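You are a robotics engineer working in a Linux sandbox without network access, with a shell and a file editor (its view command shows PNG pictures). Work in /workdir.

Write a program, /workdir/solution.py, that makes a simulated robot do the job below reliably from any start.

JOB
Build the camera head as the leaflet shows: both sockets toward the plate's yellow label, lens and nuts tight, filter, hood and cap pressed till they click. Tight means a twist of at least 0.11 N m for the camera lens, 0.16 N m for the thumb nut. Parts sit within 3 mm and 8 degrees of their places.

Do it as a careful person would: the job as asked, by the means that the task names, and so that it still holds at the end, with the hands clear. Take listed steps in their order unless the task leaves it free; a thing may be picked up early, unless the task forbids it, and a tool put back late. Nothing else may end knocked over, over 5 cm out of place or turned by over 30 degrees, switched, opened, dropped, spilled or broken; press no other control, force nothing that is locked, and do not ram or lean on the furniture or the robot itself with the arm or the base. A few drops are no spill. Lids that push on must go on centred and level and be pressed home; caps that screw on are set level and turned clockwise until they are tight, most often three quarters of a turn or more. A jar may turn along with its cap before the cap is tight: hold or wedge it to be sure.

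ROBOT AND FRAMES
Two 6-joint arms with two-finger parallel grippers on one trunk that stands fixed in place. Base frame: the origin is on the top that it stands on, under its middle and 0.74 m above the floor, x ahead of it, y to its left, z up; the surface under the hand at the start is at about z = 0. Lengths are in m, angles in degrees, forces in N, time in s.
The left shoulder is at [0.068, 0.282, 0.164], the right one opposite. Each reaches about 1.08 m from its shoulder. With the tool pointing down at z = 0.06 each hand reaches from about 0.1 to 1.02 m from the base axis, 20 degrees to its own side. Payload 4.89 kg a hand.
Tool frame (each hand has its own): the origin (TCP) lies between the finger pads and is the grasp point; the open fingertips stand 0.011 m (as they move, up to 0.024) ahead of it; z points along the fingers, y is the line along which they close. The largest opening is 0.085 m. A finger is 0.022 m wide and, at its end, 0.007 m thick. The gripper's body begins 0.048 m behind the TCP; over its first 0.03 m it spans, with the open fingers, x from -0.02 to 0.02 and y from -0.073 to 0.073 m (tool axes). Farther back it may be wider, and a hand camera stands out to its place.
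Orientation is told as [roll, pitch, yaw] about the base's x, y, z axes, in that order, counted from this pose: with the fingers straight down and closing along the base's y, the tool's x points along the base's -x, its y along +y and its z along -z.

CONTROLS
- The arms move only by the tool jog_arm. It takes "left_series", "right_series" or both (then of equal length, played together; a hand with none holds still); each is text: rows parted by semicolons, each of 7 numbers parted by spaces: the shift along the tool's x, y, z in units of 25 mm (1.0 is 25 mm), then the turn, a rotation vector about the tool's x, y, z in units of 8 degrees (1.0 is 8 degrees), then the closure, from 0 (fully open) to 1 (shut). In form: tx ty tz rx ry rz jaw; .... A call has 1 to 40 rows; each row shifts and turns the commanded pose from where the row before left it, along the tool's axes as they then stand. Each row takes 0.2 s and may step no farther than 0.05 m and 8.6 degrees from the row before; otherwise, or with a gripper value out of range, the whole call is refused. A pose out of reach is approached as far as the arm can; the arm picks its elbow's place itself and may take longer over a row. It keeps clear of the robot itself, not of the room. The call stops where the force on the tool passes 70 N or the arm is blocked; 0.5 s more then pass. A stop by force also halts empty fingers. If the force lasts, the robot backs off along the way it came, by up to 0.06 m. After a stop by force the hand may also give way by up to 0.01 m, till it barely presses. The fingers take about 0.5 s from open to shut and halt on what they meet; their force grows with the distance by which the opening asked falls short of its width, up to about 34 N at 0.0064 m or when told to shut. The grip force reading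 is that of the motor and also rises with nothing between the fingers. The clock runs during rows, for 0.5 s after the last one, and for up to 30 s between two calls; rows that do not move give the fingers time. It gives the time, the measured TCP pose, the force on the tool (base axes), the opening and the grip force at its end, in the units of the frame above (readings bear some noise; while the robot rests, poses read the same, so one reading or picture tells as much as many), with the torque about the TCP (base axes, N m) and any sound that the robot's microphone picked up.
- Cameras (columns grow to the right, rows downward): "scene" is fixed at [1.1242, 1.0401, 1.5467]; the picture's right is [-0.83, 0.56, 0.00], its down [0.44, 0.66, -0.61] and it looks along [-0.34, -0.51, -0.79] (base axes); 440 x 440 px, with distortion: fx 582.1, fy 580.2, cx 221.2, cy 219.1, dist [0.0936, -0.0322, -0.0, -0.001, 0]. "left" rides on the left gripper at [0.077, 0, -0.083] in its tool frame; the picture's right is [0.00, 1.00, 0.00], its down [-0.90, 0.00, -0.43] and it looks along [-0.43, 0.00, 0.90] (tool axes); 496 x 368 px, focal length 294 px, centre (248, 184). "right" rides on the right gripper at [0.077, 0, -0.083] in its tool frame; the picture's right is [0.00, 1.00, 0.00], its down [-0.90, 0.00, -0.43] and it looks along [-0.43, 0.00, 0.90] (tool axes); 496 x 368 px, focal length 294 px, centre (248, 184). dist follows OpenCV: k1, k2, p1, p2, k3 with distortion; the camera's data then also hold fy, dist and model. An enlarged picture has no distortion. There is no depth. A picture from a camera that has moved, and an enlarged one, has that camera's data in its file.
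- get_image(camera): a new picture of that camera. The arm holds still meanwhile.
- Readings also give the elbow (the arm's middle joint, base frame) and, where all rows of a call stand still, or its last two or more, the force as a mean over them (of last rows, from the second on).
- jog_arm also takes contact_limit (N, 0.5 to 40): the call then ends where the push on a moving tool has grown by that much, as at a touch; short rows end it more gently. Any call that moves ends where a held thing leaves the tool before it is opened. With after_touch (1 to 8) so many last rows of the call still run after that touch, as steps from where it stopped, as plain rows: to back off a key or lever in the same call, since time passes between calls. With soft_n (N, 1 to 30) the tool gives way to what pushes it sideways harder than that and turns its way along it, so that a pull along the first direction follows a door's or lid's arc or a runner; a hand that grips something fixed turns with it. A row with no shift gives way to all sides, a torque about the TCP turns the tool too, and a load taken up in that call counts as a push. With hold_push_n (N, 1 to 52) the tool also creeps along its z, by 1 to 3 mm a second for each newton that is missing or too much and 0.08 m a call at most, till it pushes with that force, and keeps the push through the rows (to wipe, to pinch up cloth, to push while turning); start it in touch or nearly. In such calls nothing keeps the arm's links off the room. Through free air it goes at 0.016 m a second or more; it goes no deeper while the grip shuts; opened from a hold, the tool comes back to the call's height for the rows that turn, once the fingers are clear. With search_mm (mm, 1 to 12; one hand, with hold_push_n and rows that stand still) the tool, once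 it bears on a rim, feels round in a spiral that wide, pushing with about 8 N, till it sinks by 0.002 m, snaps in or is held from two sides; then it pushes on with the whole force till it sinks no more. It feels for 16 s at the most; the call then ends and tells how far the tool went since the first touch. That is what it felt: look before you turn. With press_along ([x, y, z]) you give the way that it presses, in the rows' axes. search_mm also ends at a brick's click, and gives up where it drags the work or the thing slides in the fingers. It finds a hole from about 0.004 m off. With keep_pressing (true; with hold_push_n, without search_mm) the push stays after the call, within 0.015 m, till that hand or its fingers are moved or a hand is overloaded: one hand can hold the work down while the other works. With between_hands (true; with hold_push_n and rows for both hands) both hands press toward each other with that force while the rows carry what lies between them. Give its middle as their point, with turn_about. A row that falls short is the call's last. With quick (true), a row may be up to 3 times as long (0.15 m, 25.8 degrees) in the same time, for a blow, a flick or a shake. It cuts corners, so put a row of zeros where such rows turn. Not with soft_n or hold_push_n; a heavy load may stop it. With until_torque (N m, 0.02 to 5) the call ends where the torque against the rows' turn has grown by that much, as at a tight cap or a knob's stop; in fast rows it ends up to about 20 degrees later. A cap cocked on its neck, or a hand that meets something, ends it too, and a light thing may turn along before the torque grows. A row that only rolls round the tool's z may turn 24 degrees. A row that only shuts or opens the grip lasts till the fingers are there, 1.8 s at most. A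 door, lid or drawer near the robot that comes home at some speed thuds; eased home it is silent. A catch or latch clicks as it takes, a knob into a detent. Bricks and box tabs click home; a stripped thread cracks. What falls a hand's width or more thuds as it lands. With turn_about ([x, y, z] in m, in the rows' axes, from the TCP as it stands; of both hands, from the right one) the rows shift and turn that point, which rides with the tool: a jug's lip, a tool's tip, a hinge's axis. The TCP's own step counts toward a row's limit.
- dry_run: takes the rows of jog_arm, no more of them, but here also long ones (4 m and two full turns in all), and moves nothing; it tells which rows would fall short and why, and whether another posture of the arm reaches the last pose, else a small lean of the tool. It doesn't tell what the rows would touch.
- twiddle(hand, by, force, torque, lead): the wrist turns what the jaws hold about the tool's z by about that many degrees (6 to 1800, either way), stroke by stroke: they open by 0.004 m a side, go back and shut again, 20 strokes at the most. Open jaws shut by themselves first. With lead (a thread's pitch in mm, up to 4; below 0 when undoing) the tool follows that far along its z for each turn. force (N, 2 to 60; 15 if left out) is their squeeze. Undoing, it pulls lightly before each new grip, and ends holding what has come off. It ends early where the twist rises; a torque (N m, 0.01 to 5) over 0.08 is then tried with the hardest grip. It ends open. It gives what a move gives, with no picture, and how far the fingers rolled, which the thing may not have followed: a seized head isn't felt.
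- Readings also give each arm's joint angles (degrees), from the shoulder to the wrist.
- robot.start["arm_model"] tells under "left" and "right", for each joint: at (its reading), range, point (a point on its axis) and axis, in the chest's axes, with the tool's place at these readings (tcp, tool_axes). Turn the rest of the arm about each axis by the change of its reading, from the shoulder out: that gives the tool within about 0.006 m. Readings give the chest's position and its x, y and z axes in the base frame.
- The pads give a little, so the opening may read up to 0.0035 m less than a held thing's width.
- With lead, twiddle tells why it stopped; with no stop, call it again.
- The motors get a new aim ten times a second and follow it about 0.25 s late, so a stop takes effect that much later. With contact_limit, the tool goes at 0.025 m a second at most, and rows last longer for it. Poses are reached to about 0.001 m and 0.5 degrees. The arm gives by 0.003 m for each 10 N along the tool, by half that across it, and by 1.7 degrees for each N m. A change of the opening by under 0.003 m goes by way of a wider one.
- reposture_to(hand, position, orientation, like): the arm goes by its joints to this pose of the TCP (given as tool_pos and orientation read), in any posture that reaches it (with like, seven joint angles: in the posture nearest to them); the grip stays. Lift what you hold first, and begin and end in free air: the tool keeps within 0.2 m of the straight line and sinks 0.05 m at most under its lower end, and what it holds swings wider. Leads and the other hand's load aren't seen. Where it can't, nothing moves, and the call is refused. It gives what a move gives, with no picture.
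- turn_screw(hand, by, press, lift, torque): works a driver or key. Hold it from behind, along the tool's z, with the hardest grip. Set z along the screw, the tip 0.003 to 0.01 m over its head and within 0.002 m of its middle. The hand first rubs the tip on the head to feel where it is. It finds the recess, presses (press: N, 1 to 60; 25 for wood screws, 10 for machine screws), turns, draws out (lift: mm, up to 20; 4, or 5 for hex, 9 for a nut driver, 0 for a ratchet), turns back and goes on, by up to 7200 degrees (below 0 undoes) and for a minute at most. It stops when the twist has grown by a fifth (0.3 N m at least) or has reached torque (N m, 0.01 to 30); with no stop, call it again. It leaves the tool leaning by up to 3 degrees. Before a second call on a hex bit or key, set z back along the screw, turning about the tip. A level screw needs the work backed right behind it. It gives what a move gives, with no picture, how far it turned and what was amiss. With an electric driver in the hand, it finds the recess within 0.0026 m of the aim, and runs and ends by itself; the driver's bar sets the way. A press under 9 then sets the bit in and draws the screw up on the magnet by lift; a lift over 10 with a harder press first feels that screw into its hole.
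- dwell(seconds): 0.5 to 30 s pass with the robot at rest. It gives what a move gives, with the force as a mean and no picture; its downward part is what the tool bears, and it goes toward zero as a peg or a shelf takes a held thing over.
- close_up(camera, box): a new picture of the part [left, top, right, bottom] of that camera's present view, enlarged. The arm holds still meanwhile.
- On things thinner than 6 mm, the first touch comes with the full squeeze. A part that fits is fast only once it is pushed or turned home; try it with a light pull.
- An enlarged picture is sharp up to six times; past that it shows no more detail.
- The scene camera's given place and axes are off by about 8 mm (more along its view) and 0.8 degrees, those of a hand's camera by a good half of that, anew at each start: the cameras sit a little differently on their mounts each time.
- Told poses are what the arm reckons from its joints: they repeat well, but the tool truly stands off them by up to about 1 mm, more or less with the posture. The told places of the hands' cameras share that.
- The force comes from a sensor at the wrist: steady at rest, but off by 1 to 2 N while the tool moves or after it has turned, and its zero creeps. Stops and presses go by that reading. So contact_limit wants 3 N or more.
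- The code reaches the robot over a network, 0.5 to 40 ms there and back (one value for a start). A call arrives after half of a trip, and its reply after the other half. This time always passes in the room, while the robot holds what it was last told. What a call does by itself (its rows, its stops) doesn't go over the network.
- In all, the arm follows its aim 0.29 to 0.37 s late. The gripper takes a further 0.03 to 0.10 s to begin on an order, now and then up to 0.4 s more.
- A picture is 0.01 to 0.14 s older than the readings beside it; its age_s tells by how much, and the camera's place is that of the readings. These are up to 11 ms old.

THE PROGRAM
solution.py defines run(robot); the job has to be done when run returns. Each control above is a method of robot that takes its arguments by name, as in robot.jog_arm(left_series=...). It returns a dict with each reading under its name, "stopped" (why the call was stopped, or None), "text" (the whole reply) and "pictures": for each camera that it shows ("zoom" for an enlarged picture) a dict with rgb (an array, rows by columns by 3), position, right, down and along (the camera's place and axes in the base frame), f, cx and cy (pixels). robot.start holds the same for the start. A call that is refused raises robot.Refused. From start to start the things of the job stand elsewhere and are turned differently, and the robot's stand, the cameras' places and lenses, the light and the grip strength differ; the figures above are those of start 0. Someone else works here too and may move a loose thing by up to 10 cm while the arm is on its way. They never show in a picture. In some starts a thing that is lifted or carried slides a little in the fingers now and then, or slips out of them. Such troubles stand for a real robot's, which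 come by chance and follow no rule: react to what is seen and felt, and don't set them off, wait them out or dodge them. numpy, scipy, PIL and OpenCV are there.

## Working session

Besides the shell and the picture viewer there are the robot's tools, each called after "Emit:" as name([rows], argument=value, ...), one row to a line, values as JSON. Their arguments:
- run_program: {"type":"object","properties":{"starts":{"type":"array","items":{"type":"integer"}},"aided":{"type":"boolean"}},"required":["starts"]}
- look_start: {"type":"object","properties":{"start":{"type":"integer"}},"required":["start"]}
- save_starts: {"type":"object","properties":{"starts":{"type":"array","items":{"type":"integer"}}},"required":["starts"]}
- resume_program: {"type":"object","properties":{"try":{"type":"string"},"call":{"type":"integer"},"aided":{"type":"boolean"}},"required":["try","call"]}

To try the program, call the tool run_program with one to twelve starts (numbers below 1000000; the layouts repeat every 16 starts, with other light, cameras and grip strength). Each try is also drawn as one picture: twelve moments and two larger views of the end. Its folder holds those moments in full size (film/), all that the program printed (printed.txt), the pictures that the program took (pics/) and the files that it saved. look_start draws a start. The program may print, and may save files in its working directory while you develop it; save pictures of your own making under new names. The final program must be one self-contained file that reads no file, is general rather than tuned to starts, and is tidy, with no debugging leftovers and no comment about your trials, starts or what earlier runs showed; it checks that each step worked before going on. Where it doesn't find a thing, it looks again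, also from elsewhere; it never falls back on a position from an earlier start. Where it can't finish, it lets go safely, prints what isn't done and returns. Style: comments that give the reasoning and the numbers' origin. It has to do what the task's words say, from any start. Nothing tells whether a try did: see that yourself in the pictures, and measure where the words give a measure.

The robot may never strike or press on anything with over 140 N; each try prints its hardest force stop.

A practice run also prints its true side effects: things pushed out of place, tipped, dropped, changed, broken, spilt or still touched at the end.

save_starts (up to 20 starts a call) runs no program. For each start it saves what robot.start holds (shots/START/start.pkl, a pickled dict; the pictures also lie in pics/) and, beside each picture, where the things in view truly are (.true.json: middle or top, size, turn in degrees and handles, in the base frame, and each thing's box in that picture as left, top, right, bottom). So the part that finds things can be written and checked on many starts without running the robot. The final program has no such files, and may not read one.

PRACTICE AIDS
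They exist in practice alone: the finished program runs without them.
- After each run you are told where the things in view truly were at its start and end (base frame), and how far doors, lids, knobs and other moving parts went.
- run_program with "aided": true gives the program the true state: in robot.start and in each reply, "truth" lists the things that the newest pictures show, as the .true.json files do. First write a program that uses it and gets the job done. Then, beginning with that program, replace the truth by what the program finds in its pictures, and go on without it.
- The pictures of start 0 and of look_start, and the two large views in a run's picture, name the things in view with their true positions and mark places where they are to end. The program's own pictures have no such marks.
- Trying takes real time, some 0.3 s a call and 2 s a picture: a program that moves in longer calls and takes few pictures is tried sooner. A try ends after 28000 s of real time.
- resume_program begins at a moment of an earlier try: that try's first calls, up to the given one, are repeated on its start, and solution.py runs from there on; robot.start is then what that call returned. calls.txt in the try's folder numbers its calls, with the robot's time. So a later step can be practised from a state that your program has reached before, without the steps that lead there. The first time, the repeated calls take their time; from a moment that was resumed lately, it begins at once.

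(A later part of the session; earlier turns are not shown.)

```bash
cd /workdir && cat src/b_parts.py src/b2_locate.py
```

```text
# ---------------------------------------------------------------- the parts
# Sizes are in mm, measured in the hand cameras' pictures and by touch. A part's frame has its
# origin in the middle of its foot and x toward its socket; the plate's x points at the label.

STUDS = [63 * MM * heading(a) for a in (60, 180, 300)]
CUPS = [63 * MM * heading(a) for a in (120, 240)]
LUGS = [stud[:2] / MM for stud in STUDS]
WALL = 42.05 * MM         # where flat 22 mm pads centre on the wall (radii 33 and 53) of the two rings

LABEL = rectangle(53.1, 71.15, -27, 27, 14.1, YELLOW)
RIM = circle(79.9, 13, OFF_MAT, n=72)
NEST = np.vstack([rectangle(*box, 22, BRIGHT) for box in (
    (-27.5, -23.8, -22.5, 22.5), (-22.5, 22.5, 23.8, 27.5), (-22.5, 22.5, -27.5, -23.8),
    (23.8, 27.5, 8.9, 22.5), (23.8, 27.5, -22.5, -8.9))])


def lugs(radius, z, colour):
    return [circle(radius, z, colour, at=at, n=20) for at in LUGS]


@dataclass(eq=False)
class Part:
    name: str
    height: float
    radius: float         # of its footprint
    zones: list           # see search()
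    edges: list
    solids: list          # the first is the one that the fingers take when the part lies askew
    wall: tuple = None    # radius, from, to and colour of a cylinder whose contour is fitted too
    marks: list = None    # see search_yaw(); only where its turn matters
    period: float = 360   # of its symmetry, in degrees
    stand: float = 0      # the height that it waits on
    width: float = 0      # between the fingers
    tips: float = 0       # the fingertips' height over its foot when it is held
    entry: float = 0      # its foot's height where it first can meet its seat
    seat: float = 0       # its foot's height in the finished head
    torque: float = 0     # N m, if it is screwed on
    rim: float = None     # the opening at which the fingertips bear on its top, if it clicks on
    reversible: bool = False      # both ends are alike

    def outline(self, eye):
        return np.vstack(self.edges + ([flanks(*self.wall, eye)] if self.wall else []))

    @property
    def middle(self):
        return self.height / 2 * MM * UP

    @property
    def size(self):
        return np.hypot(2 * self.radius, self.height)

    @property
    def by_wall(self):
        """Too wide for the fingers, and so held by its wall."""
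        return 2 * self.radius > 85


PLATE = Part(
    "plate", 14, 80, [(14, 68, 78, "-mat"), (14, 30, 50, "pale"), (14, 70, 78, "pale"), (0, 84, 92, "mat")],
    [LABEL, RIM],
    [Barrel(14, 131, 3, 0, "grey", at) for at in LUGS] + [Barrel(14, 32, 12, 8, "soot", cup[:2] / MM) for cup in CUPS]
    + [Block(14, 22, half, "white", at) for s in (-25.6, 25.6) for half, at in (((2, 23), (s, 0)), ((23, 2), (0, s)))]
    + [Block(14, 14, (9, 27), "yellow", (62, 0)), Barrel(0, 14, 80, 79, "grey")],
    marks=[(62, y, 14, 6, "yellow") for y in (-21, -10, 0, 10, 21)])
CAMERA = Part(
    "camera", 48, 31, [(42, 19, 22, "blue"), (48, 14, 17, "-mat"), (48, 0, 12, "-blue"), (42, 32, 36, "-blue")],
    [rectangle(-21.4, 21.4, -21.4, 21.4, 41.8, BLUE), circle(17.45, 47.6, -BLUE), circle(13.7, 48, ANY)],
    [Block(0, 41.8, (21.6, 21.6), "navy"), Barrel(42, 48, 17.5, 13.7, "metal"), Barrel(42, 43, 13.7, 0, "-blue"),
     Block(7, 17, (7, 5), "metal", (29, 0))],
    # The socket's side shows no mat, and shows metal unless the blue housing hides it.
    marks=([(x, y, 42, 2.5, "blue") for x in (-18, 18) for y in (-18, 18)]
           + [(30, 0, 16, 3, "-mat"), (30, 0, 16, 3, "metal"), (30, 0, 16, 3, "metal")]),
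    width=44, tips=22, entry=22, seat=14)
LENS = Part(
    "lens", 45, 18,
    [(45, 13.5, 17, "black"), (45, 0, 12, "-mat"), (45, 0, 12, "-red"), (45, 0, 12, "-black"), (42, 20, 24, "-black")],
    [circle(15.45, 44.2, DARK, FAR), circle(12.5, 45.2, BLUE), circle(17.6, 27.3, DARK, NEAR),
     circle(16.85, 22.5, BRIGHT, NEAR)],
    [Barrel(4, 40, 17.3, 0, "soot"), Barrel(22.5, 27.3, 17.4, 0, "pale"), Barrel(40, 44.5, 15.5, 12.5, "soot"),
     Barrel(40, 45, 12.5, 0, "blue"), Barrel(0, 4, 12.5, 0, "pale")],
    width=36, tips=28, entry=62, seat=58, torque=0.11)
FILTER = Part(
    "filter", 16, 19.5, [(11, 17, 19, "red"), (16, 14, 16, "dark"), (16, 0, 12, "-mat"), (11, 21.5, 25, "-red")],
    [circle(19.4, 0, RED, NEAR), circle(16.6, 15, DARK, FAR), circle(16.85, 11.1, -RED, NEAR),
     circle(13.7, 15.6, RED, NEAR)],
    [Barrel(0, 11, 19.4, 16.5, "red"), Barrel(11, 16, 16.6, 13.7, "soot"), Barrel(9, 11, 16.5, 0, "-mat")],
    width=39, tips=2.5, entry=103, seat=98, rim=24)
LASER = Part(
    "laser", 46, 7.5, [(46, 0, 2.5, "red"), (46, 4.5, 7, "dark"), (46, 4.5, 9, "-red")],
    [circle(3.1, 46.1, RED, n=32), circle(7, 0.2, YELLOW, NEAR, n=32), circle(6.9, 45.6, DARK, FAR, n=32),
     circle(7.15, 34, -YELLOW, NEAR, n=32)],
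    [Barrel(0, 34, 7, 0, "brass"), Barrel(34, 46, 7.2, 0, "soot")], wall=(7, 2, 32, YELLOW),
    width=15, tips=30, entry=32, seat=14)
TUBE = Part(
    "spacer", 83, 8, [(83, 0, 7.5, "black"), (83, 9.5, 13, "-black"), (0, 10, 16, "-black")],
    [circle(7.9, 82.7, ANY, FAR, n=32), circle(7.55, 82.8, BRIGHT, NEAR, n=32), circle(4.42, 83, DARK, n=32),
     circle(8, 0.1, ANY, NEAR, n=32)],
    [Barrel(0, 83, 8, 4.4, "soot")], wall=(8, 2, 60, ANY),
    stand=8, width=16, tips=62, entry=131, seat=14, reversible=True)
RING = Part(
    "ring light", 18, 73, [(18, 37, 49, "white"), (18, 50.5, 53, "dark"), (18, 0, 25, "-white"), (18, 33, 35, "dark")],
    [circle(49.9, 18.3, BRIGHT, n=60), circle(35.7, 18.3, DARK), *lugs(4.6, 18.2, DARK), *lugs(9.5, 18, ANY),
     line((56, -11.75, 17.4), (73.3, -11.75, 17.4), ANY, 6), line((73.3, -11.75, 17.4), (73.3, 11.75, 17.4), ANY, 8),
     line((73.3, 11.75, 17.4), (56, 11.75, 17.4), ANY, 6)],
    [Barrel(0, 17, 53, 33, "soot"), Barrel(17, 18.3, 49.9, 35.7, "-dark"), Block(0, 17.4, (10.5, 11.75), "soot", (62.8, 0))]
    + [Barrel(0, 18, 9.5, 4.6, "soot", at) for at in LUGS],
    marks=[(*at, 18, 7, "black") for at in LUGS] + [(65, y, 17, 5, "black") for y in (-6, 6)],
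    width=21, tips=11, entry=131, seat=97)
DIFFUSER = Part(
    "diffuser", 9, 73,
    [(9, 34, 52, "white"), (9, 0, 29, "mat"), (9, 55, 60, "-white"), (9, 49, 52, "white"), (9, 34, 36, "white"),
     (9, 55, 60, "-black")],
    [circle(52.9, 8.5, BRIGHT, n=60), circle(32.75, 8.3, DARK), *lugs(3.55, 8.4, DARK), *lugs(9.45, 9, BRIGHT)],
    [Barrel(0, 8.5, 53, 33, "pale")] + [Barrel(0, 9, 9.5, 3.55, "pale", at) for at in LUGS],
    marks=[(*at, 9, 8, "white") for at in LUGS], period=120,
    width=21, tips=1.5, entry=131, seat=115)
NUT = Part(
    "nut", 14, 12.5, [(14, 4, 10, "-mat"), (14, 8, 11, "-mat"), (14, 15, 20, "mat")],
    [circle(11.55, 14, ANY), circle(3.75, 14, ANY, n=24)],
    [Barrel(4, 14, 12, 3.6, "odd"), Barrel(0, 4, 7.5, 3.6, "odd")],
    width=25, tips=2.5, entry=131, seat=124, torque=0.16)
HOOD = Part(
    "hood", 32, 21.5,
    [(32, 18, 21, "black"), (32, 0, 15, "dark"), (32, 0, 15, "-blue"), (32, 23, 27, "-black"), (32, 18, 21, "grey")],
    [circle(21.5, 31, DARK, FAR), circle(21.5, 0.2, ANY, NEAR), circle(17.5, 32, DARK), circle(21.5, 31, BRIGHT, NEAR)],
    [Barrel(0, 32, 21.5, 17.5, "soot")],
    width=43, tips=18, entry=114, seat=109.5, rim=32, reversible=True)
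CAP = Part(
    "cap", 12, 25.5, [(12, 0, 23, "red"), (12, 0, 23, "-dark"), (12, 20, 24, "red"), (12, 27, 31, "-red")],
    [circle(25.45, 11, RED, FAR, n=60), circle(25.45, 0.1, RED, NEAR, n=60), circle(25.4, 11, BRIGHT, NEAR, n=60)],
    [Barrel(0, 11.3, 25.4, 22, "red"), Barrel(9, 11.4, 25.3, 0, "red")],
    width=51, tips=2, entry=142, seat=133.5, rim=24)

# The leaflet's steps: each part with its place on the plate.
MIDDLE = np.zeros(3)
STEPS = ([(CAMERA, MIDDLE), (LENS, MIDDLE), (FILTER, MIDDLE)] + [(LASER, cup) for cup in CUPS]
         + [(TUBE, stud) for stud in STUDS] + [(RING, MIDDLE), (DIFFUSER, MIDDLE)]
         + [(NUT, stud) for stud in STUDS] + [(HOOD, MIDDLE), (CAP, MIDDLE)])


def settle(view, part, guess, half=3.0):
    """Fits an upright part within `half` mm of a guess, at the guess's height: (pose, share of its outline)."""
    poses = [guess.shifted([x * MM, y * MM, 0]) for x, y in grid(*[span(-half, half, 0.75)] * 2)]
    guess = poses[scan(view, part.outline, poses, 0.5).argmax()]
    spread = (2, 2, 0.1, 0.05, 0.05, 5 if part.marks else 0.01)
    return fit_pose([view], part.outline, guess, spread, (3, 1.5, 0.7, 0.5) if part.marks else (1, 0.5, 0.4))


def sight(view, part, near, half, yaw=None):
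    """The best fit of a part that stands near a point: (pose, quality from 0 to 1)."""
    best = None, 0.0
    for score, place in search(view, part.zones, near, half, max(0.5, part.radius / 40) * MM)[:2]:
        turned = yaw if yaw is not None else search_yaw(view, part.marks, place, part.period) if part.marks else 0
        pose, share = settle(view, part, upright(place, turned))
        best = max(best, (pose, np.sqrt(score * share)), key=lambda found: found[1])
    return best


def shows_socket(view, camera):
    """Whether the camera's polished socket shows over the plain plate, by its streaks of light and dark."""
    light = view.sample("light", camera(grid([31], span(-7, 7, 0.5), [12]) * MM))
    return np.ptp(light) > 0.7 * light.mean()


# ---------------------------------------------------------------- parts in any pose

@cache
def cloud(part, step):
    """Points (m) on the part's surface, the number of each one's colour class, and those classes."""
    colours = sorted({solid.colour for solid in part.solids})
    shells = [(points := solid.points(step))[solid.depth(points) < 0.01] for solid in part.solids]
    return (np.vstack(shells) * MM,
            np.repeat([colours.index(solid.colour) for solid in part.solids], [len(s) for s in shells]), colours)


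def contours(part, eye):
    """The edges of the part's solids that an eye (m, in the part's frame) can see."""
    edges = np.vstack([solid.edges(eye) for solid in part.solids])
    toward = eye - edges[:, :3]
    toward /= np.linalg.norm(toward, axis=1, keepdims=True)
    rays = edges[:, None, :3] / MM + toward[:, None] * np.r_[0, np.geomspace(0.7, 60, 20)][:, None]
    edges[:, 6:9] = toward
    return edges[np.max([solid.depth(rays) for solid in part.solids], axis=(0, 2)) < 0.05]


def hide(view, points, radius):
    """Marks the pixels within `radius` (mm) of points on known things."""
    mask, uv = view.hidden.astype(np.uint8), view.pixels(points)
    radii = radius * MM * view.f / np.linalg.norm(points - view.camera.p, axis=1)
    for (u, v), r in zip(uv, radii):
        if max(abs(u), abs(v)) < 2000:
            cv2.circle(mask, (round(u), round(v)), round(r), 1, -1)
    view.hidden = mask > 0


def evidence(view, colour, scale):
    """From -1 to 1 for each pixel: whether it has this colour class. `scale` is in pixels a mm."""
    if colour == "odd":     # polished metal has no colour of its own, but it differs from its surroundings
        image = cv2.GaussianBlur(np.clip(view.image, 0, 255), (0, 0), 0.7)
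        usual = cv2.medianBlur(image.astype(np.uint8), min(int(25 * scale), 120) * 2 + 1).astype(np.float32)
        change = (image - usual) / usual.mean(2, keepdims=True)
        busy = np.abs(image - cv2.GaussianBlur(image, (0, 0), max(1, scale))).mean(2) / usual.mean(2)
        value = np.max([ramp(np.abs(change.mean(2)), 0.2, 0.45), ramp(np.ptp(change, axis=2), 0.15, 0.3),
                        ramp(cv2.GaussianBlur(busy, (0, 0), scale), 0.02, 0.05)], axis=0)
    else:
        value = view.classes(colour)
    return np.where(view.hidden, 0, 2 * value - 1).astype(np.float32)


class Matcher:
    """Compares a part, painted in its colour classes, with a view, at many places of its middle at once."""

    def __init__(self, view, part, centre, cell):
        self.view, self.part = view, part
        self.points, self.labels, colours = cloud(part, cell / 1.5)
        self.points = self.points - part.middle
        scale = view.f * MM / np.linalg.norm(centre - view.camera.p)
        self.shrink, self.half = 1 / (scale * cell), int(0.6 * part.size / cell) + 2
        self.maps = [cv2.resize(evidence(view, colour, scale), None, fx=self.shrink, fy=self.shrink,
                                interpolation=cv2.INTER_AREA) for colour in colours]

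    def cells(self, places):
        u, v = ((self.view.pixels(places) + 0.5) * self.shrink).astype(int).T
        return np.ravel_multi_index((v, u), self.maps[0].shape, mode="clip")

    def match(self, R, centre, cells):
        """The summed evidence under the part at some cells, and the number of cells that it covers."""
        points = self.points @ R.T + centre
        order = np.argsort(points @ (self.view.camera.p - centre))      # the nearest point is painted last
        uv = (self.view.pixels(points[order]) - self.view.pixels(centre)) * self.shrink
        u, v = np.clip(np.round(uv).astype(int) + self.half, 0, 2 * self.half).T
        sprite = np.full((2 * self.half + 1,) * 2, -1)
        sprite[v, u] = self.labels[order]
        total = sum(cv2.filter2D(values, -1, (sprite == k).astype(np.float32), borderType=cv2.BORDER_CONSTANT)
                    for k, values in enumerate(self.maps))
        return total.ravel()[cells], (sprite >= 0).sum()


def attitudes(part):
    """Turns that cover all the ways in which the part can lie, some 12 degrees apart (20 for the camera)."""
    n = 100 if part is CAMERA else 300
    tilts, headings = np.degrees(np.arccos(np.linspace(1, -1, n))), np.arange(n) * 137.5     # a sunflower's spiral
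    rolls = np.arange(0, part.period, 24) if part.marks else [0]
    return [turn(heading(a) * np.radians(tilt)) @ spin(roll) for tilt, a in zip(tilts, headings) for roll in rolls
            if tilt < 45 or not part.by_wall]


def resting(part, R):
    """The nearest attitude in which the part lies flat: on an end, on its round side or on a face."""
    up = R[2]             # in the part's frame
    flat = np.sign(up) * (np.abs(up) == np.abs(up).max()) if part is CAMERA else (
        np.sign(up) * UP if abs(up[2]) > 0.7 else up * [1, 1, 0])
    return Rotation.align_vectors([UP], [R @ flat])[0].as_matrix() @ R


def locate(views, part, centre):
    """The pose of a part whose middle lies within some 35 mm of a point: (pose, quality from 0 to 1).

    Its painted solids are tried in all attitudes against the views' colours; the best few, and
    the turns of them that look much alike, are then fitted to the edges.
    """
    cell = max(1.3, part.size / 32)
    matchers = [Matcher(view, part, centre, cell) for view in views]
    places = centre + grid(*[span(-18, 18, 1)] * 2, span(-18, 24, 1)) * max(2, 0.7 * cell) * MM
    places = places[places[:, 2] > 3 * MM]
    cells = [matcher.cells(places) for matcher in matchers]

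    def place(R):
        score = sum(matcher.match(R, centre, at)[0] for matcher, at in zip(matchers, cells))
        lowest = (matchers[0].points @ R[2]).min()
        best = np.where(places[:, 2] + lowest > -cell * MM, score, -np.inf).argmax()
        return score[best], Pose(places[best], R)

    def best_few(found, n, apart):
        kept = []
        for _, pose in sorted(found, key=lambda f: -f[0]):
            axes = slice(0 if part.marks else 2, 3)
            if len(kept) < n and all(np.abs(pose.R - other.R)[:, axes].max() > apart for other in kept):
                kept.append(pose)
        return kept

    def refine(middle, resting):
        def unpack(x, view=None):
            return middle.nudged(x) @ Pose(-part.middle), view and view.camera

        spread = [0.004, 0.004, 0.0005, 0.003, 0.003, 0.15] if resting else [0.004] * 3 + [0.15] * 3
        x, _ = fit_edges(views, lambda eye: contours(part, eye), unpack, spread, (1.5 * cell + 1, 2, 1.2, 0.7))
        pose, middle = unpack(x)[0], middle.nudged(x)
        colour, area = np.sum([np.hstack(m.match(middle.R, middle.p, m.cells(middle.p[None]))) for m in matchers], axis=0)
        hits = np.concatenate([edge_hits(view, pose, contours(part, pose.inv()(view.camera.p))) for view in views])
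        # Evidence is summed, not averaged, so a pose that explains more of the picture wins. A free fit can
        # bend to chance edges, so it must beat one that rests flat on the mat by a margin.
        score = colour * cell ** 2 / (0.1 * part.size) + 2 * (2 * hits.sum() - 0.8 * len(hits))
        return (score + 0.15 * abs(score) * resting, pose,
                np.sqrt(max(0, 0.5 + 0.5 * colour / area) * hits.sum() / max(len(hits), 40)))

    nudges = [turn(0.1 * step) for step in grid(*[(-1, 0, 1)] * 3)]
    guesses = best_few([place(R) for R in attitudes(part)], 12, 0.35)
    guesses = best_few([place(nudge @ pose.R) for pose in guesses for nudge in nudges], 9, 0.3)
    twins = ([spin(a) for a in (90, 180, 270)] if part is CAMERA else [spin(120), spin(240)] if part.by_wall
             else [turn([0, np.pi, 0])])
    guesses += [pose @ Pose(R=twin) for pose in guesses[:3] for twin in twins]
    results = [refine(guess, False) for guess in guesses]
    for _, pose, _ in sorted(results, key=lambda result: -result[0])[:5]:
        R = resting(part, pose.R)
        middle = pose(part.middle) * [1, 1, 0] - UP * (matchers[0].points @ R[2]).min()
        if np.linalg.norm(middle - pose(part.middle)) < 6 * MM:
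            results.append(refine(Pose(middle, R), True))
    results = sorted(results, key=lambda result: -result[0])
    log("locate", part.name, [(s, p.tilt, q) for s, p, q in results])
    _, pose, quality = results[0]
    if part.reversible and pose.tilt > 90:
        pose = pose @ Pose(2 * part.middle, turn([0, np.pi, 0]))
    return pose.shifted(UP * max(0, -pose(cloud(part, 3)[0])[:, 2].min())), quality


def suspects(view, part, seen):
    """Places on the table where something unknown shows: the nearest to `seen` and those of the part's colour first."""
    _, regions, sizes, _ = cv2.connectedComponentsWithStats((view.classes("mat") > 0.5).astype(np.uint8))
    if len(sizes) < 2:
        return []
    mat = cv2.convexHull(cv2.findNonZero((regions == 1 + sizes[1:, cv2.CC_STAT_AREA].argmax()).astype(np.uint8)))
    mask = cv2.erode(cv2.fillConvexPoly(np.zeros(regions.shape, np.float32), mat, 1), np.ones((5, 5)))
    shown = sum(weight * mask * np.maximum(0, evidence(view, colour, view.f * MM / view.camera.p[2]))
                for colour, weight in ((part.solids[0].colour, 0.75), ("odd", 0.25)))
    xs, ys = span(0.25, 0.8, 2 * MM), view.camera.p[1] + span(-0.45, 0.45, 2 * MM)
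    plane = grid(xs, ys, [0.015]).reshape(len(xs), len(ys), 3)
    uv = view.pixels(plane).astype(np.float32)
    density = cv2.GaussianBlur(cv2.remap(shown, uv, None, cv2.INTER_LINEAR), (0, 0), part.size / 8)
    score = density * (density > 0.08) / (1 + (np.linalg.norm((plane - seen)[..., :2], axis=2) / 0.2) ** 2)
    places = []
    while score.max() > 0 and len(places) < 3:
        places.append(plane[np.unravel_index(score.argmax(), score.shape)])
        score[np.linalg.norm(plane - places[-1], axis=2) < (0.6 * part.size + 20) * MM] = 0
    return places
```

```bash
cd /workdir && cat src/c_hand.py src/d_cal.py src/e_grip.py
```

```text
# ---------------------------------------------------------------- the hands

FINGERS_DOWN = np.diag([-1.0, 1.0, -1.0])
_LEAN = np.radians(25.5)                  # the hand camera's told place and axes in the tool frame
HAND_CAMERA = Pose([0.077, 0, -0.083], [[0, -np.cos(_LEAN), -np.sin(_LEAN)], [1, 0, 0],
                                        [0, -np.sin(_LEAN), np.cos(_LEAN)]])
# From the arm model: the last two axes cross behind the TCP and beside the arm's plane; the arm spans 0.82 m.
WRIST, WRIST_ASIDE, WRIST_LINK = np.array([0, 0, -0.242]), 0.134, 0.1
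HOUSING = 0.07                            # how far the wrist joints' housings reach from their middles
WRIST_END = 172.0                         # degrees either way; the joint itself ends at 175
SHUT = 1.0


def tool(p, yaw=0.0):
    """A tool pose with the fingers straight down."""
    return Pose(p, spin(yaw) @ FINGERS_DOWN)


def tool_yaw(pose):
    return Pose(R=pose.R @ FINGERS_DOWN).yaw


def closure(opening):
    """The jaw value for an opening in mm."""
    return float(np.clip(1 - opening / 85, 0, 1))


def tip_ahead(opening):
    """How far (mm) the fingertips stand ahead of the TCP: each finger swings on a 57 mm link."""
    return np.sqrt(57.15 ** 2 - (opening / 2 - 5.4) ** 2) - 32.6


class Setback(Exception):
    """A step went wrong in a way that another try may mend."""


class Hand:
    def __init__(self, robot, side, readings):
        self.robot, self.side, self.readings = robot, side, readings
        self.sign = 1 if side == "left" else -1
        self.shoulder = np.add(readings["chest position"], readings["arm_model"][side]["point"][0])
        self.jaw = closure(self.opening)
        self.mount = Pose()
        self.offsets = []
        self.gains = np.ones(3)
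        self.heard = ""
        self.overview = None        # a wide view of its half of the mat
        self.focal, self.size = 294.0, np.array([496, 368])
        self.aim = self.reading     # the commanded pose: rows start from it, not from the noisy reading

    def read(self, name):
        return np.array(self.readings[f"{self.side}_{name}"], float)

    def call(self, control, **arguments):
        try:
            reply = getattr(self.robot, control)(**arguments)
        except self.robot.Refused as refusal:
            raise Setback(f"{control} was refused: {refusal}") from refusal
        self.readings.update(reply)
        self.heard += "".join(line for line in reply["text"].splitlines() if line.startswith("heard"))
        return reply

    @property
    def reading(self):
        R = Rotation.from_euler("xyz", self.read("orientation"), degrees=True).as_matrix()
        return Pose(self.read("tool_pos"), R @ FINGERS_DOWN)

    @property
    def offset(self):
        """The pictures place the tool up to 1 mm off the readings; all planning is done in their frame."""
        return np.median(self.offsets[-9:], 0) if self.offsets else np.zeros(3)

    @property
    def pose(self):
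        return self.reading.shifted(self.offset)

    @property
    def opening(self):
        return float(self.read("opening")) / MM

    def azimuth(self, pose):
        """The heading of the arm's plane at a tool pose."""
        dx, dy, _ = pose(WRIST) - self.shoulder
        return np.degrees(np.arctan2(dy, dx) + self.sign * np.arcsin(min(1, WRIST_ASIDE / np.hypot(dx, dy))))

    def link(self, pose):
        """The direction of the link between the first two wrist joints; it shrinks toward a singular pose."""
        return np.cross(pose.R[:, 2], heading(self.azimuth(pose) + 90))

    def wrist(self, pose):
        """The last joint's angle at a pose, counter-clockwise from above."""
        x, y, _ = self.link(pose) @ pose.R
        return np.degrees(np.arctan2(-y, -x))

    def housings(self, pose):
        """The middles of the wrist joints' housings, from the tool to the forearm's end."""
        link = self.link(pose)
        bend = pose(WRIST) - WRIST_LINK * link / np.linalg.norm(link)
        return np.array([pose(WRIST), bend, bend + self.sign * WRIST_ASIDE * heading(self.azimuth(pose) + 90)])

    def reaches(self, pose, wrist=WRIST_END - 5):
        """Whether the arm gets there clear of its limits, of singular poses and of the table."""
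        housings = self.housings(pose)
        return (abs(self.wrist(pose)) < wrist and np.linalg.norm(self.link(pose)) > 0.45
                and 0.22 < np.linalg.norm(housings[2] - self.shoulder) < 0.79 and housings[:, 2].min() > HOUSING + 0.01)

    def rows(self, start, goal, step, jaw):
        """Rows along the straight line, turning the way that the wrist's range allows."""
        roll = tool_yaw(goal) - tool_yaw(start)
        needed = self.wrist(goal) + self.azimuth(goal) - self.wrist(start) - self.azimuth(start)
        roll += 360 * round((needed - roll) / 360)
        lean = Rotation.from_matrix(start.R.T @ spin(-roll) @ goal.R).as_rotvec()
        n = int(max(np.linalg.norm(goal.p - start.p) / step, np.hypot(roll, np.degrees(np.linalg.norm(lean))) / 8)) + 1
        poses = [Pose(start.p + (goal.p - start.p) * t, spin(roll * t) @ start.R @ turn(lean * t))
                 for t in np.linspace(0, 1, n + 1)]
        steps = [a.inv() @ b for a, b in zip(poses, poses[1:])]
        return [[*(d.p / 0.025), *(Rotation.from_matrix(d.R).as_rotvec(degrees=True) / 8), jaw] for d in steps]

    def jog(self, rows, **options):
        """Plays rows; returns why they were stopped, or None."""
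        for first in range(0, len(rows), 40):
            some = rows[first:first + 40]
            text = ";".join(" ".join(f"{v:.5f}" for v in row) for row in some)
            stopped = self.call("jog_arm", **{f"{self.side}_series": text}, **options)["stopped"]
            start, self.jaw = self.aim, some[-1][6]
            for row in some:
                self.aim = self.aim @ Pose(np.multiply(row[:3], 0.025), turn(np.radians(row[3:6]) * 8))
            if stopped and "contact_limit" in options:      # the aim stays on its line, as far as the tool got
                way = self.aim.p - start.p
                self.aim = self.aim.shifted(way * ((self.reading.p - self.aim.p) @ way) / (way @ way))
            elif stopped:
                self.aim = self.reading
            if stopped:
                return stopped

    def mend_aim(self):
        """In free air the tool scatters by 0.2 mm round its aim, so each reading mends a part of the estimate."""
        miss = np.r_[self.reading.p - self.aim.p, Rotation.from_matrix(self.reading.R @ self.aim.R.T).as_rotvec()]
        self.aim = self.aim.nudged(miss * (0.3 if np.linalg.norm(miss[:3]) < 2 * MM else 1))

    def move(self, *goals, step=0.04, jaw=None, **options):
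        """Goes through the goals in straight lines; the fingers go to `jaw` once the first goal is passed."""
        path, jaws = [self.aim.shifted(self.offset), *goals], [self.jaw] + [self.jaw if jaw is None else jaw] * len(goals)
        return self.jog([row for a, b, jaw in zip(path, goals, jaws) for row in self.rows(a, b, step, jaw)], **options)

    def still(self, n=1, jaw=None, **options):
        return self.jog([[0] * 6 + [self.jaw if jaw is None else jaw]] * n, **options)

    def look(self, at=None, size=None):
        """A picture from this hand; with `at`, enlarged to show about `size` (mm) round that point."""
        if at is None:
            picture = self.call("get_image", camera=self.side)["pictures"][self.side]
            self.focal, self.size = picture["f"], np.array(picture["rgb"].shape[1::-1])
        else:
            d = (self.pose @ HAND_CAMERA @ self.mount).inv()(at)
            half = self.size / 2 / np.clip(self.size[1] * np.linalg.norm(d) / (self.focal * size * MM), 1.05, 6)
            middle = np.clip(self.size / 2 + self.focal * d[:2] / d[2], half, self.size - half)
            box = [int(round(v)) for v in (*(middle - half), *(middle + half))]
            picture = self.call("close_up", camera=self.side, box=box)["pictures"]["zoom"]
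        gains = mat_balance(picture["rgb"])
        self.gains = self.gains if gains is None else gains
        view = View(picture, self.gains, self.mount)
        self.offsets.append((view.told @ HAND_CAMERA.inv()).p - self.read("tool_pos"))
        return view

    def look_at(self, part, pose, margin=22):
        return self.look(pose(UP * 0.6 * part.height * MM), 2 * part.radius + part.height / 2 + margin)


# ---------------------------------------------------------------- the hand cameras' true places

def vantage(x, y, z):
    """The tool pose that puts the hand camera at a point, with the fingers tipped out of the way below it."""
    R = turn([0, np.radians(16), 0]) @ FINGERS_DOWN
    return Pose(np.array([x, y, z]) - R @ HAND_CAMERA.p, R)


def calibrate(hand, plate):
    """Fits the camera's mount and the plate together to four views of the empty plate.

    Turning the wrist between the views tells an error of the mount from one of the plate's place.
    Returns the plate's pose, or None if the views do not agree on it.
    """
    outline = np.vstack([LABEL, RIM, NEST])
    views, poses = [], []
    for yaw, x, y, z in ((0, 0, 70, 200), (-100, 10, 0, 180), (80, 10, 0, 180), (0, 10, -40, 180)):
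        yaw, y = yaw * hand.sign, y * hand.sign
        hand.move(tool(plate.p * [1, 1, 0] + spin(yaw) @ [x, y, z] * MM, yaw))
        view = hand.look_at(PLATE, plate, 18)
        guess, _ = sight(view, PLATE, plate.p * [1, 1, 0], 0.03)
        if guess is None:
            return None
        pose, _ = fit_pose([view], PLATE.outline, guess, (5, 5, 8, 1, 1, 3), (5, 3, 1.5))
        pose, _ = fit_pose([view], lambda eye: outline, pose, (5, 5, 8, 1, 1, 3), (1.5, 1, 0.7))
        views.append(view)
        poses.append(pose)
    start = upright(poses[0].p * [1, 1, 0], poses[0].yaw)
    corners = np.array([0.07 * heading(a) + 0.014 * UP for a in range(0, 360, 90)])
    # The mount is off by some 6 mm and 0.6 degrees; the plate lies flat on the table.
    spread = np.array([6 * MM] * 3 + [np.radians(0.6)] * 3 + [0.02, 0.02, 0.7 * MM, 0.002, 0.002, 0.05])

    def mismatch(x):
        mount = Pose().nudged(x[:6])
        errors = [((view.told @ mount @ view.camera.inv() @ pose)(corners) - start.nudged(x[6:])(corners)).ravel()
                  for view, pose in zip(views, poses)]
        return np.concatenate(errors + [0.5 * MM * x / spread]) / MM

    rough = least_squares(mismatch, np.zeros(12), x_scale=spread).x
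    mount, start = Pose().nudged(rough[:6]), start.nudged(rough[6:])
    x, share = fit_edges(views, lambda eye: outline,
                         lambda x, view: (start.nudged(x[6:]), view.told @ mount.nudged(x[:6])), spread, (2, 1, 0.7))
    log("calibrate", hand.side, mount.nudged(x[:6]), start.nudged(x[6:]), share)
    if share < 0.75:
        return None
    hand.mount, plate = mount.nudged(x[:6]), start.nudged(x[6:])
    return upright(plate.p * [1, 1, 0], plate.yaw)


# ---------------------------------------------------------------- gripping

GAP = 8.0                 # mm more than a part's width: several times the error of sight and arm


def grips(part):
    """The tool poses, in the part's frame, that can hold it."""
    height = (part.tips + tip_ahead(part.width)) * MM * UP
    if part.by_wall:      # between the lugs, but not on the socket
        return [tool(WALL * heading(a) + height, a + side)
                for a in ((120, 240) if part is RING else (0, 120, 240)) for side in (90, -90)]
    return [tool(height, yaw) for yaw in range(0, 360, 90 if part.marks else 10)]


@cache
def hull(opening):
    """Points that fill the gripper and the room between its fingers, in the tool frame."""
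    tip, half = tip_ahead(opening), opening / 2
    # As the other hand's camera shows them: extent along x, half width, extent along z, and the points' spacing.
    boxes = ((-11, 11, half + 7, tip - 6, tip, 5),                        # pads
             (-11, 11, half + 13.5, tip - 40, tip - 6, 7),                # fingers
             (-15, 15, half + 35, tip - 55, tip - 41, 8),                 # knuckles
             (-18, 18, 50 + 0.6 * half, tip - 70, tip - 55, 9),
             (-20, 20, 63 + 0.3 * half, tip - 102, tip - 70, 11),         # links
             (-38, 38, 38, -200, -100, 20),                               # body
             (-55, 99, 17, -125, -80, 15))                                # camera and plug
    return MM * np.vstack([grid(fill(x0, x1, step), fill(-y, y, step), fill(z0, z1, step))
                           for x0, x1, y, z0, z1, step in boxes])


def crowding(gap):
    """A cost that grows as gaps fall under 12 mm."""
    return (np.maximum(0, 12 - gap) ** 2).sum() / 12


def grips_askew(part, pose):
    """Grips across a part that lies at `pose`, from all sides: (tool's axes in its frame, swing, TCPs, overlaps).

    The swing is the angle (degrees) about the pads from the upright grip. The overlap is the length
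    (mm) of the line of contact that lies 2.5 mm inside the pads.
    """
    if part.by_wall:
        for grip in grips(part):
            for aside in (-20, 0, 20):
                yield spin(aside) @ grip.R, 0, (spin(aside) @ grip.p)[None], np.array([12])
        return
    main, tip = part.solids[0], tip_ahead(part.width)
    level = np.degrees(np.arctan2(pose.R[2, 1], pose.R[2, 0]))      # at this yaw the fingers close level
    # A point on the part's axis, and where it lies between the pads.
    heights, depths, across = grid(np.linspace(main.z0, main.z1, 7), (1, 1.7, 2.5, 3.5, 5, 7, 9, 12, 16), (-7, 0, 7)).T
    contact = np.arange(main.z0 + 0.5, main.z1)[:, None] * UP
    for yaw, swing in grid(span(0, 270, 90) if part.marks else level + span(0, 345, 15), span(-180, 175, 5)):
        R = tool(MIDDLE, yaw).R @ turn([0, np.radians(swing), 0])
        _, sideways, down = (pose.R @ R)[2]
        if down < -0.4 and abs(sideways) < 0.55:
            places = np.outer(heights, UP) - np.outer(tip - depths, R[:, 2]) - np.outer(across, R[:, 0])
            x, _, z = np.moveaxis((contact - places[:, None]) @ R, 2, 0)
            yield R, swing, places * MM, ((np.abs(x) < 9) & (z < tip - 2.5) & (z > tip - 30)).sum(1)


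def regrips(part, pose):
    """Ways to take a part that lies askew and set it down nearer to upright: [(merit, grip, rest)], best first.

    `grip` is the tool's pose in the part's frame, `rest` the part's pose on the mat. The table lets the
    tool lean by some 110 degrees in all, so a part that is upside down goes onto its side first.
    """
    points, fingers, ways = cloud(part, 3)[0], hull(part.width + GAP), []
    for R, swing, places, overlaps in grips_askew(part, pose):
        taking = pose.R @ R
        over_table = (pose(places)[:, 2] + (fingers @ taking[2]).min()) / MM
        for quarters in (0, 1, -1, 2):
            lean = wrap(swing + 90 * quarters)
            if abs(lean) > 80:
                continue
            setting = FINGERS_DOWN @ turn([0, np.radians(lean), 0])
            rest = Pose(-UP * (points @ (setting @ R.T)[2]).min(), setting @ R.T)
            if part is CAMERA and rest(part.middle)[2] > 0.03:      # it would stand on its socket
                continue
            over_mat = (rest(places)[:, 2] + (fingers @ setting[2]).min()) / MM
            # Progress counts most, then a full grip and room under the fingers, then a small lean.
            merit = (-100 * (quarters % 2 if part.reversible else abs(quarters)) + np.minimum(overlaps, 12)
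                     + 2 * np.minimum(over_table, 3) + 2 * np.minimum(over_mat, 3)
                     - ((180 - Pose(R=taking).tilt) ** 2 + lean ** 2) / 900
                     - np.linalg.norm(places - part.middle, axis=1) / MM / 30)
            merit[(overlaps < 4) | (np.minimum(over_table, over_mat) < 1.2)] = -np.inf
            # Along the whole part: the best grip and the one that stays highest over what lies round it.
            for group in np.array_split(np.arange(len(places)), min(7, len(places))):
                group = group[merit[group] > -np.inf]
                if len(group):
                    chosen = {group[merit[group].argmax()], group[over_table[group].argmax()]}
                    ways += [(merit[i], Pose(places[i], R), rest) for i in chosen]
    return sorted(ways, key=lambda way: -way[0])


def in_the_way(part, grip):
    """Whether some of the part would meet the palm, or a finger before the pads close."""
    x, y, z = grip.inv()(cloud(part, 3)[0]).T / MM
    fingers = (np.abs(x) < 14) & (np.abs(y) > part.width / 2 + 1) & (z < tip_ahead(part.width) + 3)
    return not part.by_wall and (fingers | (np.abs(x) < 25) & (z < -42)).any()


def shoves(part, pose):
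    """Ways to push a part along the table with the shut fingertips: (direction, the tool's pose behind it)."""
    points, middle = pose(cloud(part, 3)[0]), pose(part.middle)
    height = max(3 * MM, min(middle[2] - 4 * MM, points[:, 2].min() + 0.016))       # low, lest it tip over
    for bearing, yaw, lean in grid(span(0, 345, 15), (0, 90, 180, 270), (0, 25)):
        ahead, left = heading(bearing), heading(bearing + 90)
        R = turn(-left * np.radians(lean)) @ tool(MIDDLE, bearing + yaw).R
        fingers = hull(0) @ R.T
        fingers = fingers[fingers[:, 2] < fingers[:, 2].min() + points[:, 2].max() - height + 3 * MM]
        lane = points[np.abs((points - middle) @ left) < (fingers @ left).max() + 2 * MM]
        back = ((lane - middle) @ ahead).min() - (fingers @ ahead).max() - 2 * MM
        yield ahead, Pose(middle * [1, 1, 0] + back * ahead + (height - fingers[:, 2].min()) * UP, R)


def slid(part, held, x):
    """A held part's pose in the tool frame after a shift x[:3] and a turn x[3:] about the pads."""
    if part.by_wall:      # a curved wall that slides along the pads turns the ring about its own axis
        held, x = held @ upright(MIDDLE, np.degrees(x[0] / WALL)), np.r_[0, x[1:]]
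    pads = Pose([0, 0, 0.018])
    return pads @ Pose().nudged(x) @ pads.inv() @ held


def measure_hold(hand, part, held):
    """Looks how a part lies in the fingers now: its pose in the tool frame, or None if it does not show.

    One view tells little along its own line, so a slide is believed only if it fits clearly better.
    """
    view = hand.look_at(part, hand.pose @ held, 24)
    frame = view.told @ HAND_CAMERA.inv()

    def fit(start, spread):
        spread = np.r_[np.multiply(spread[:3], MM), np.radians(spread[3:])]
        x, share = fit_edges([view], part.outline, lambda x, _: (frame @ slid(part, held, start + x), view.camera),
                             spread, (1.2, 0.7, 0.4))
        return share, start + x

    same = fit(np.zeros(6), (0.3, 0.3, 0.3, 0.2, 0.3, 0.2))
    # The pads leave it free to shift in their plane and to swing about their normal.
    swings = span(-12, 12, 1.5 if part.by_wall or part is TUBE else 4)
    starts = [np.array([x * MM, 0, z * MM, 0, np.radians(swing), 0])
              for x, swing, z in grid(span(-9, 9, 1.5), swings, span(-7.5, 12, 1.5))]
    scores = scan(view, part.outline, [frame @ slid(part, held, start) for start in starts], 0.7)
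    moved = max((fit(starts[i], (3, 0.4, 3, 0.5, 4, 0.3)) for i in np.argsort(-scores)[:5]), key=lambda f: f[0])
    share, x = moved if moved[0] > same[0] + 0.12 else same
    log("hold", part.name, "same", same[0], same[1] / [MM, MM, MM, .01745, .01745, .01745], "moved", moved[0], moved[1] / [MM, MM, MM, .01745, .01745, .01745])
    return slid(part, held, x) if share > 0.3 else None
```

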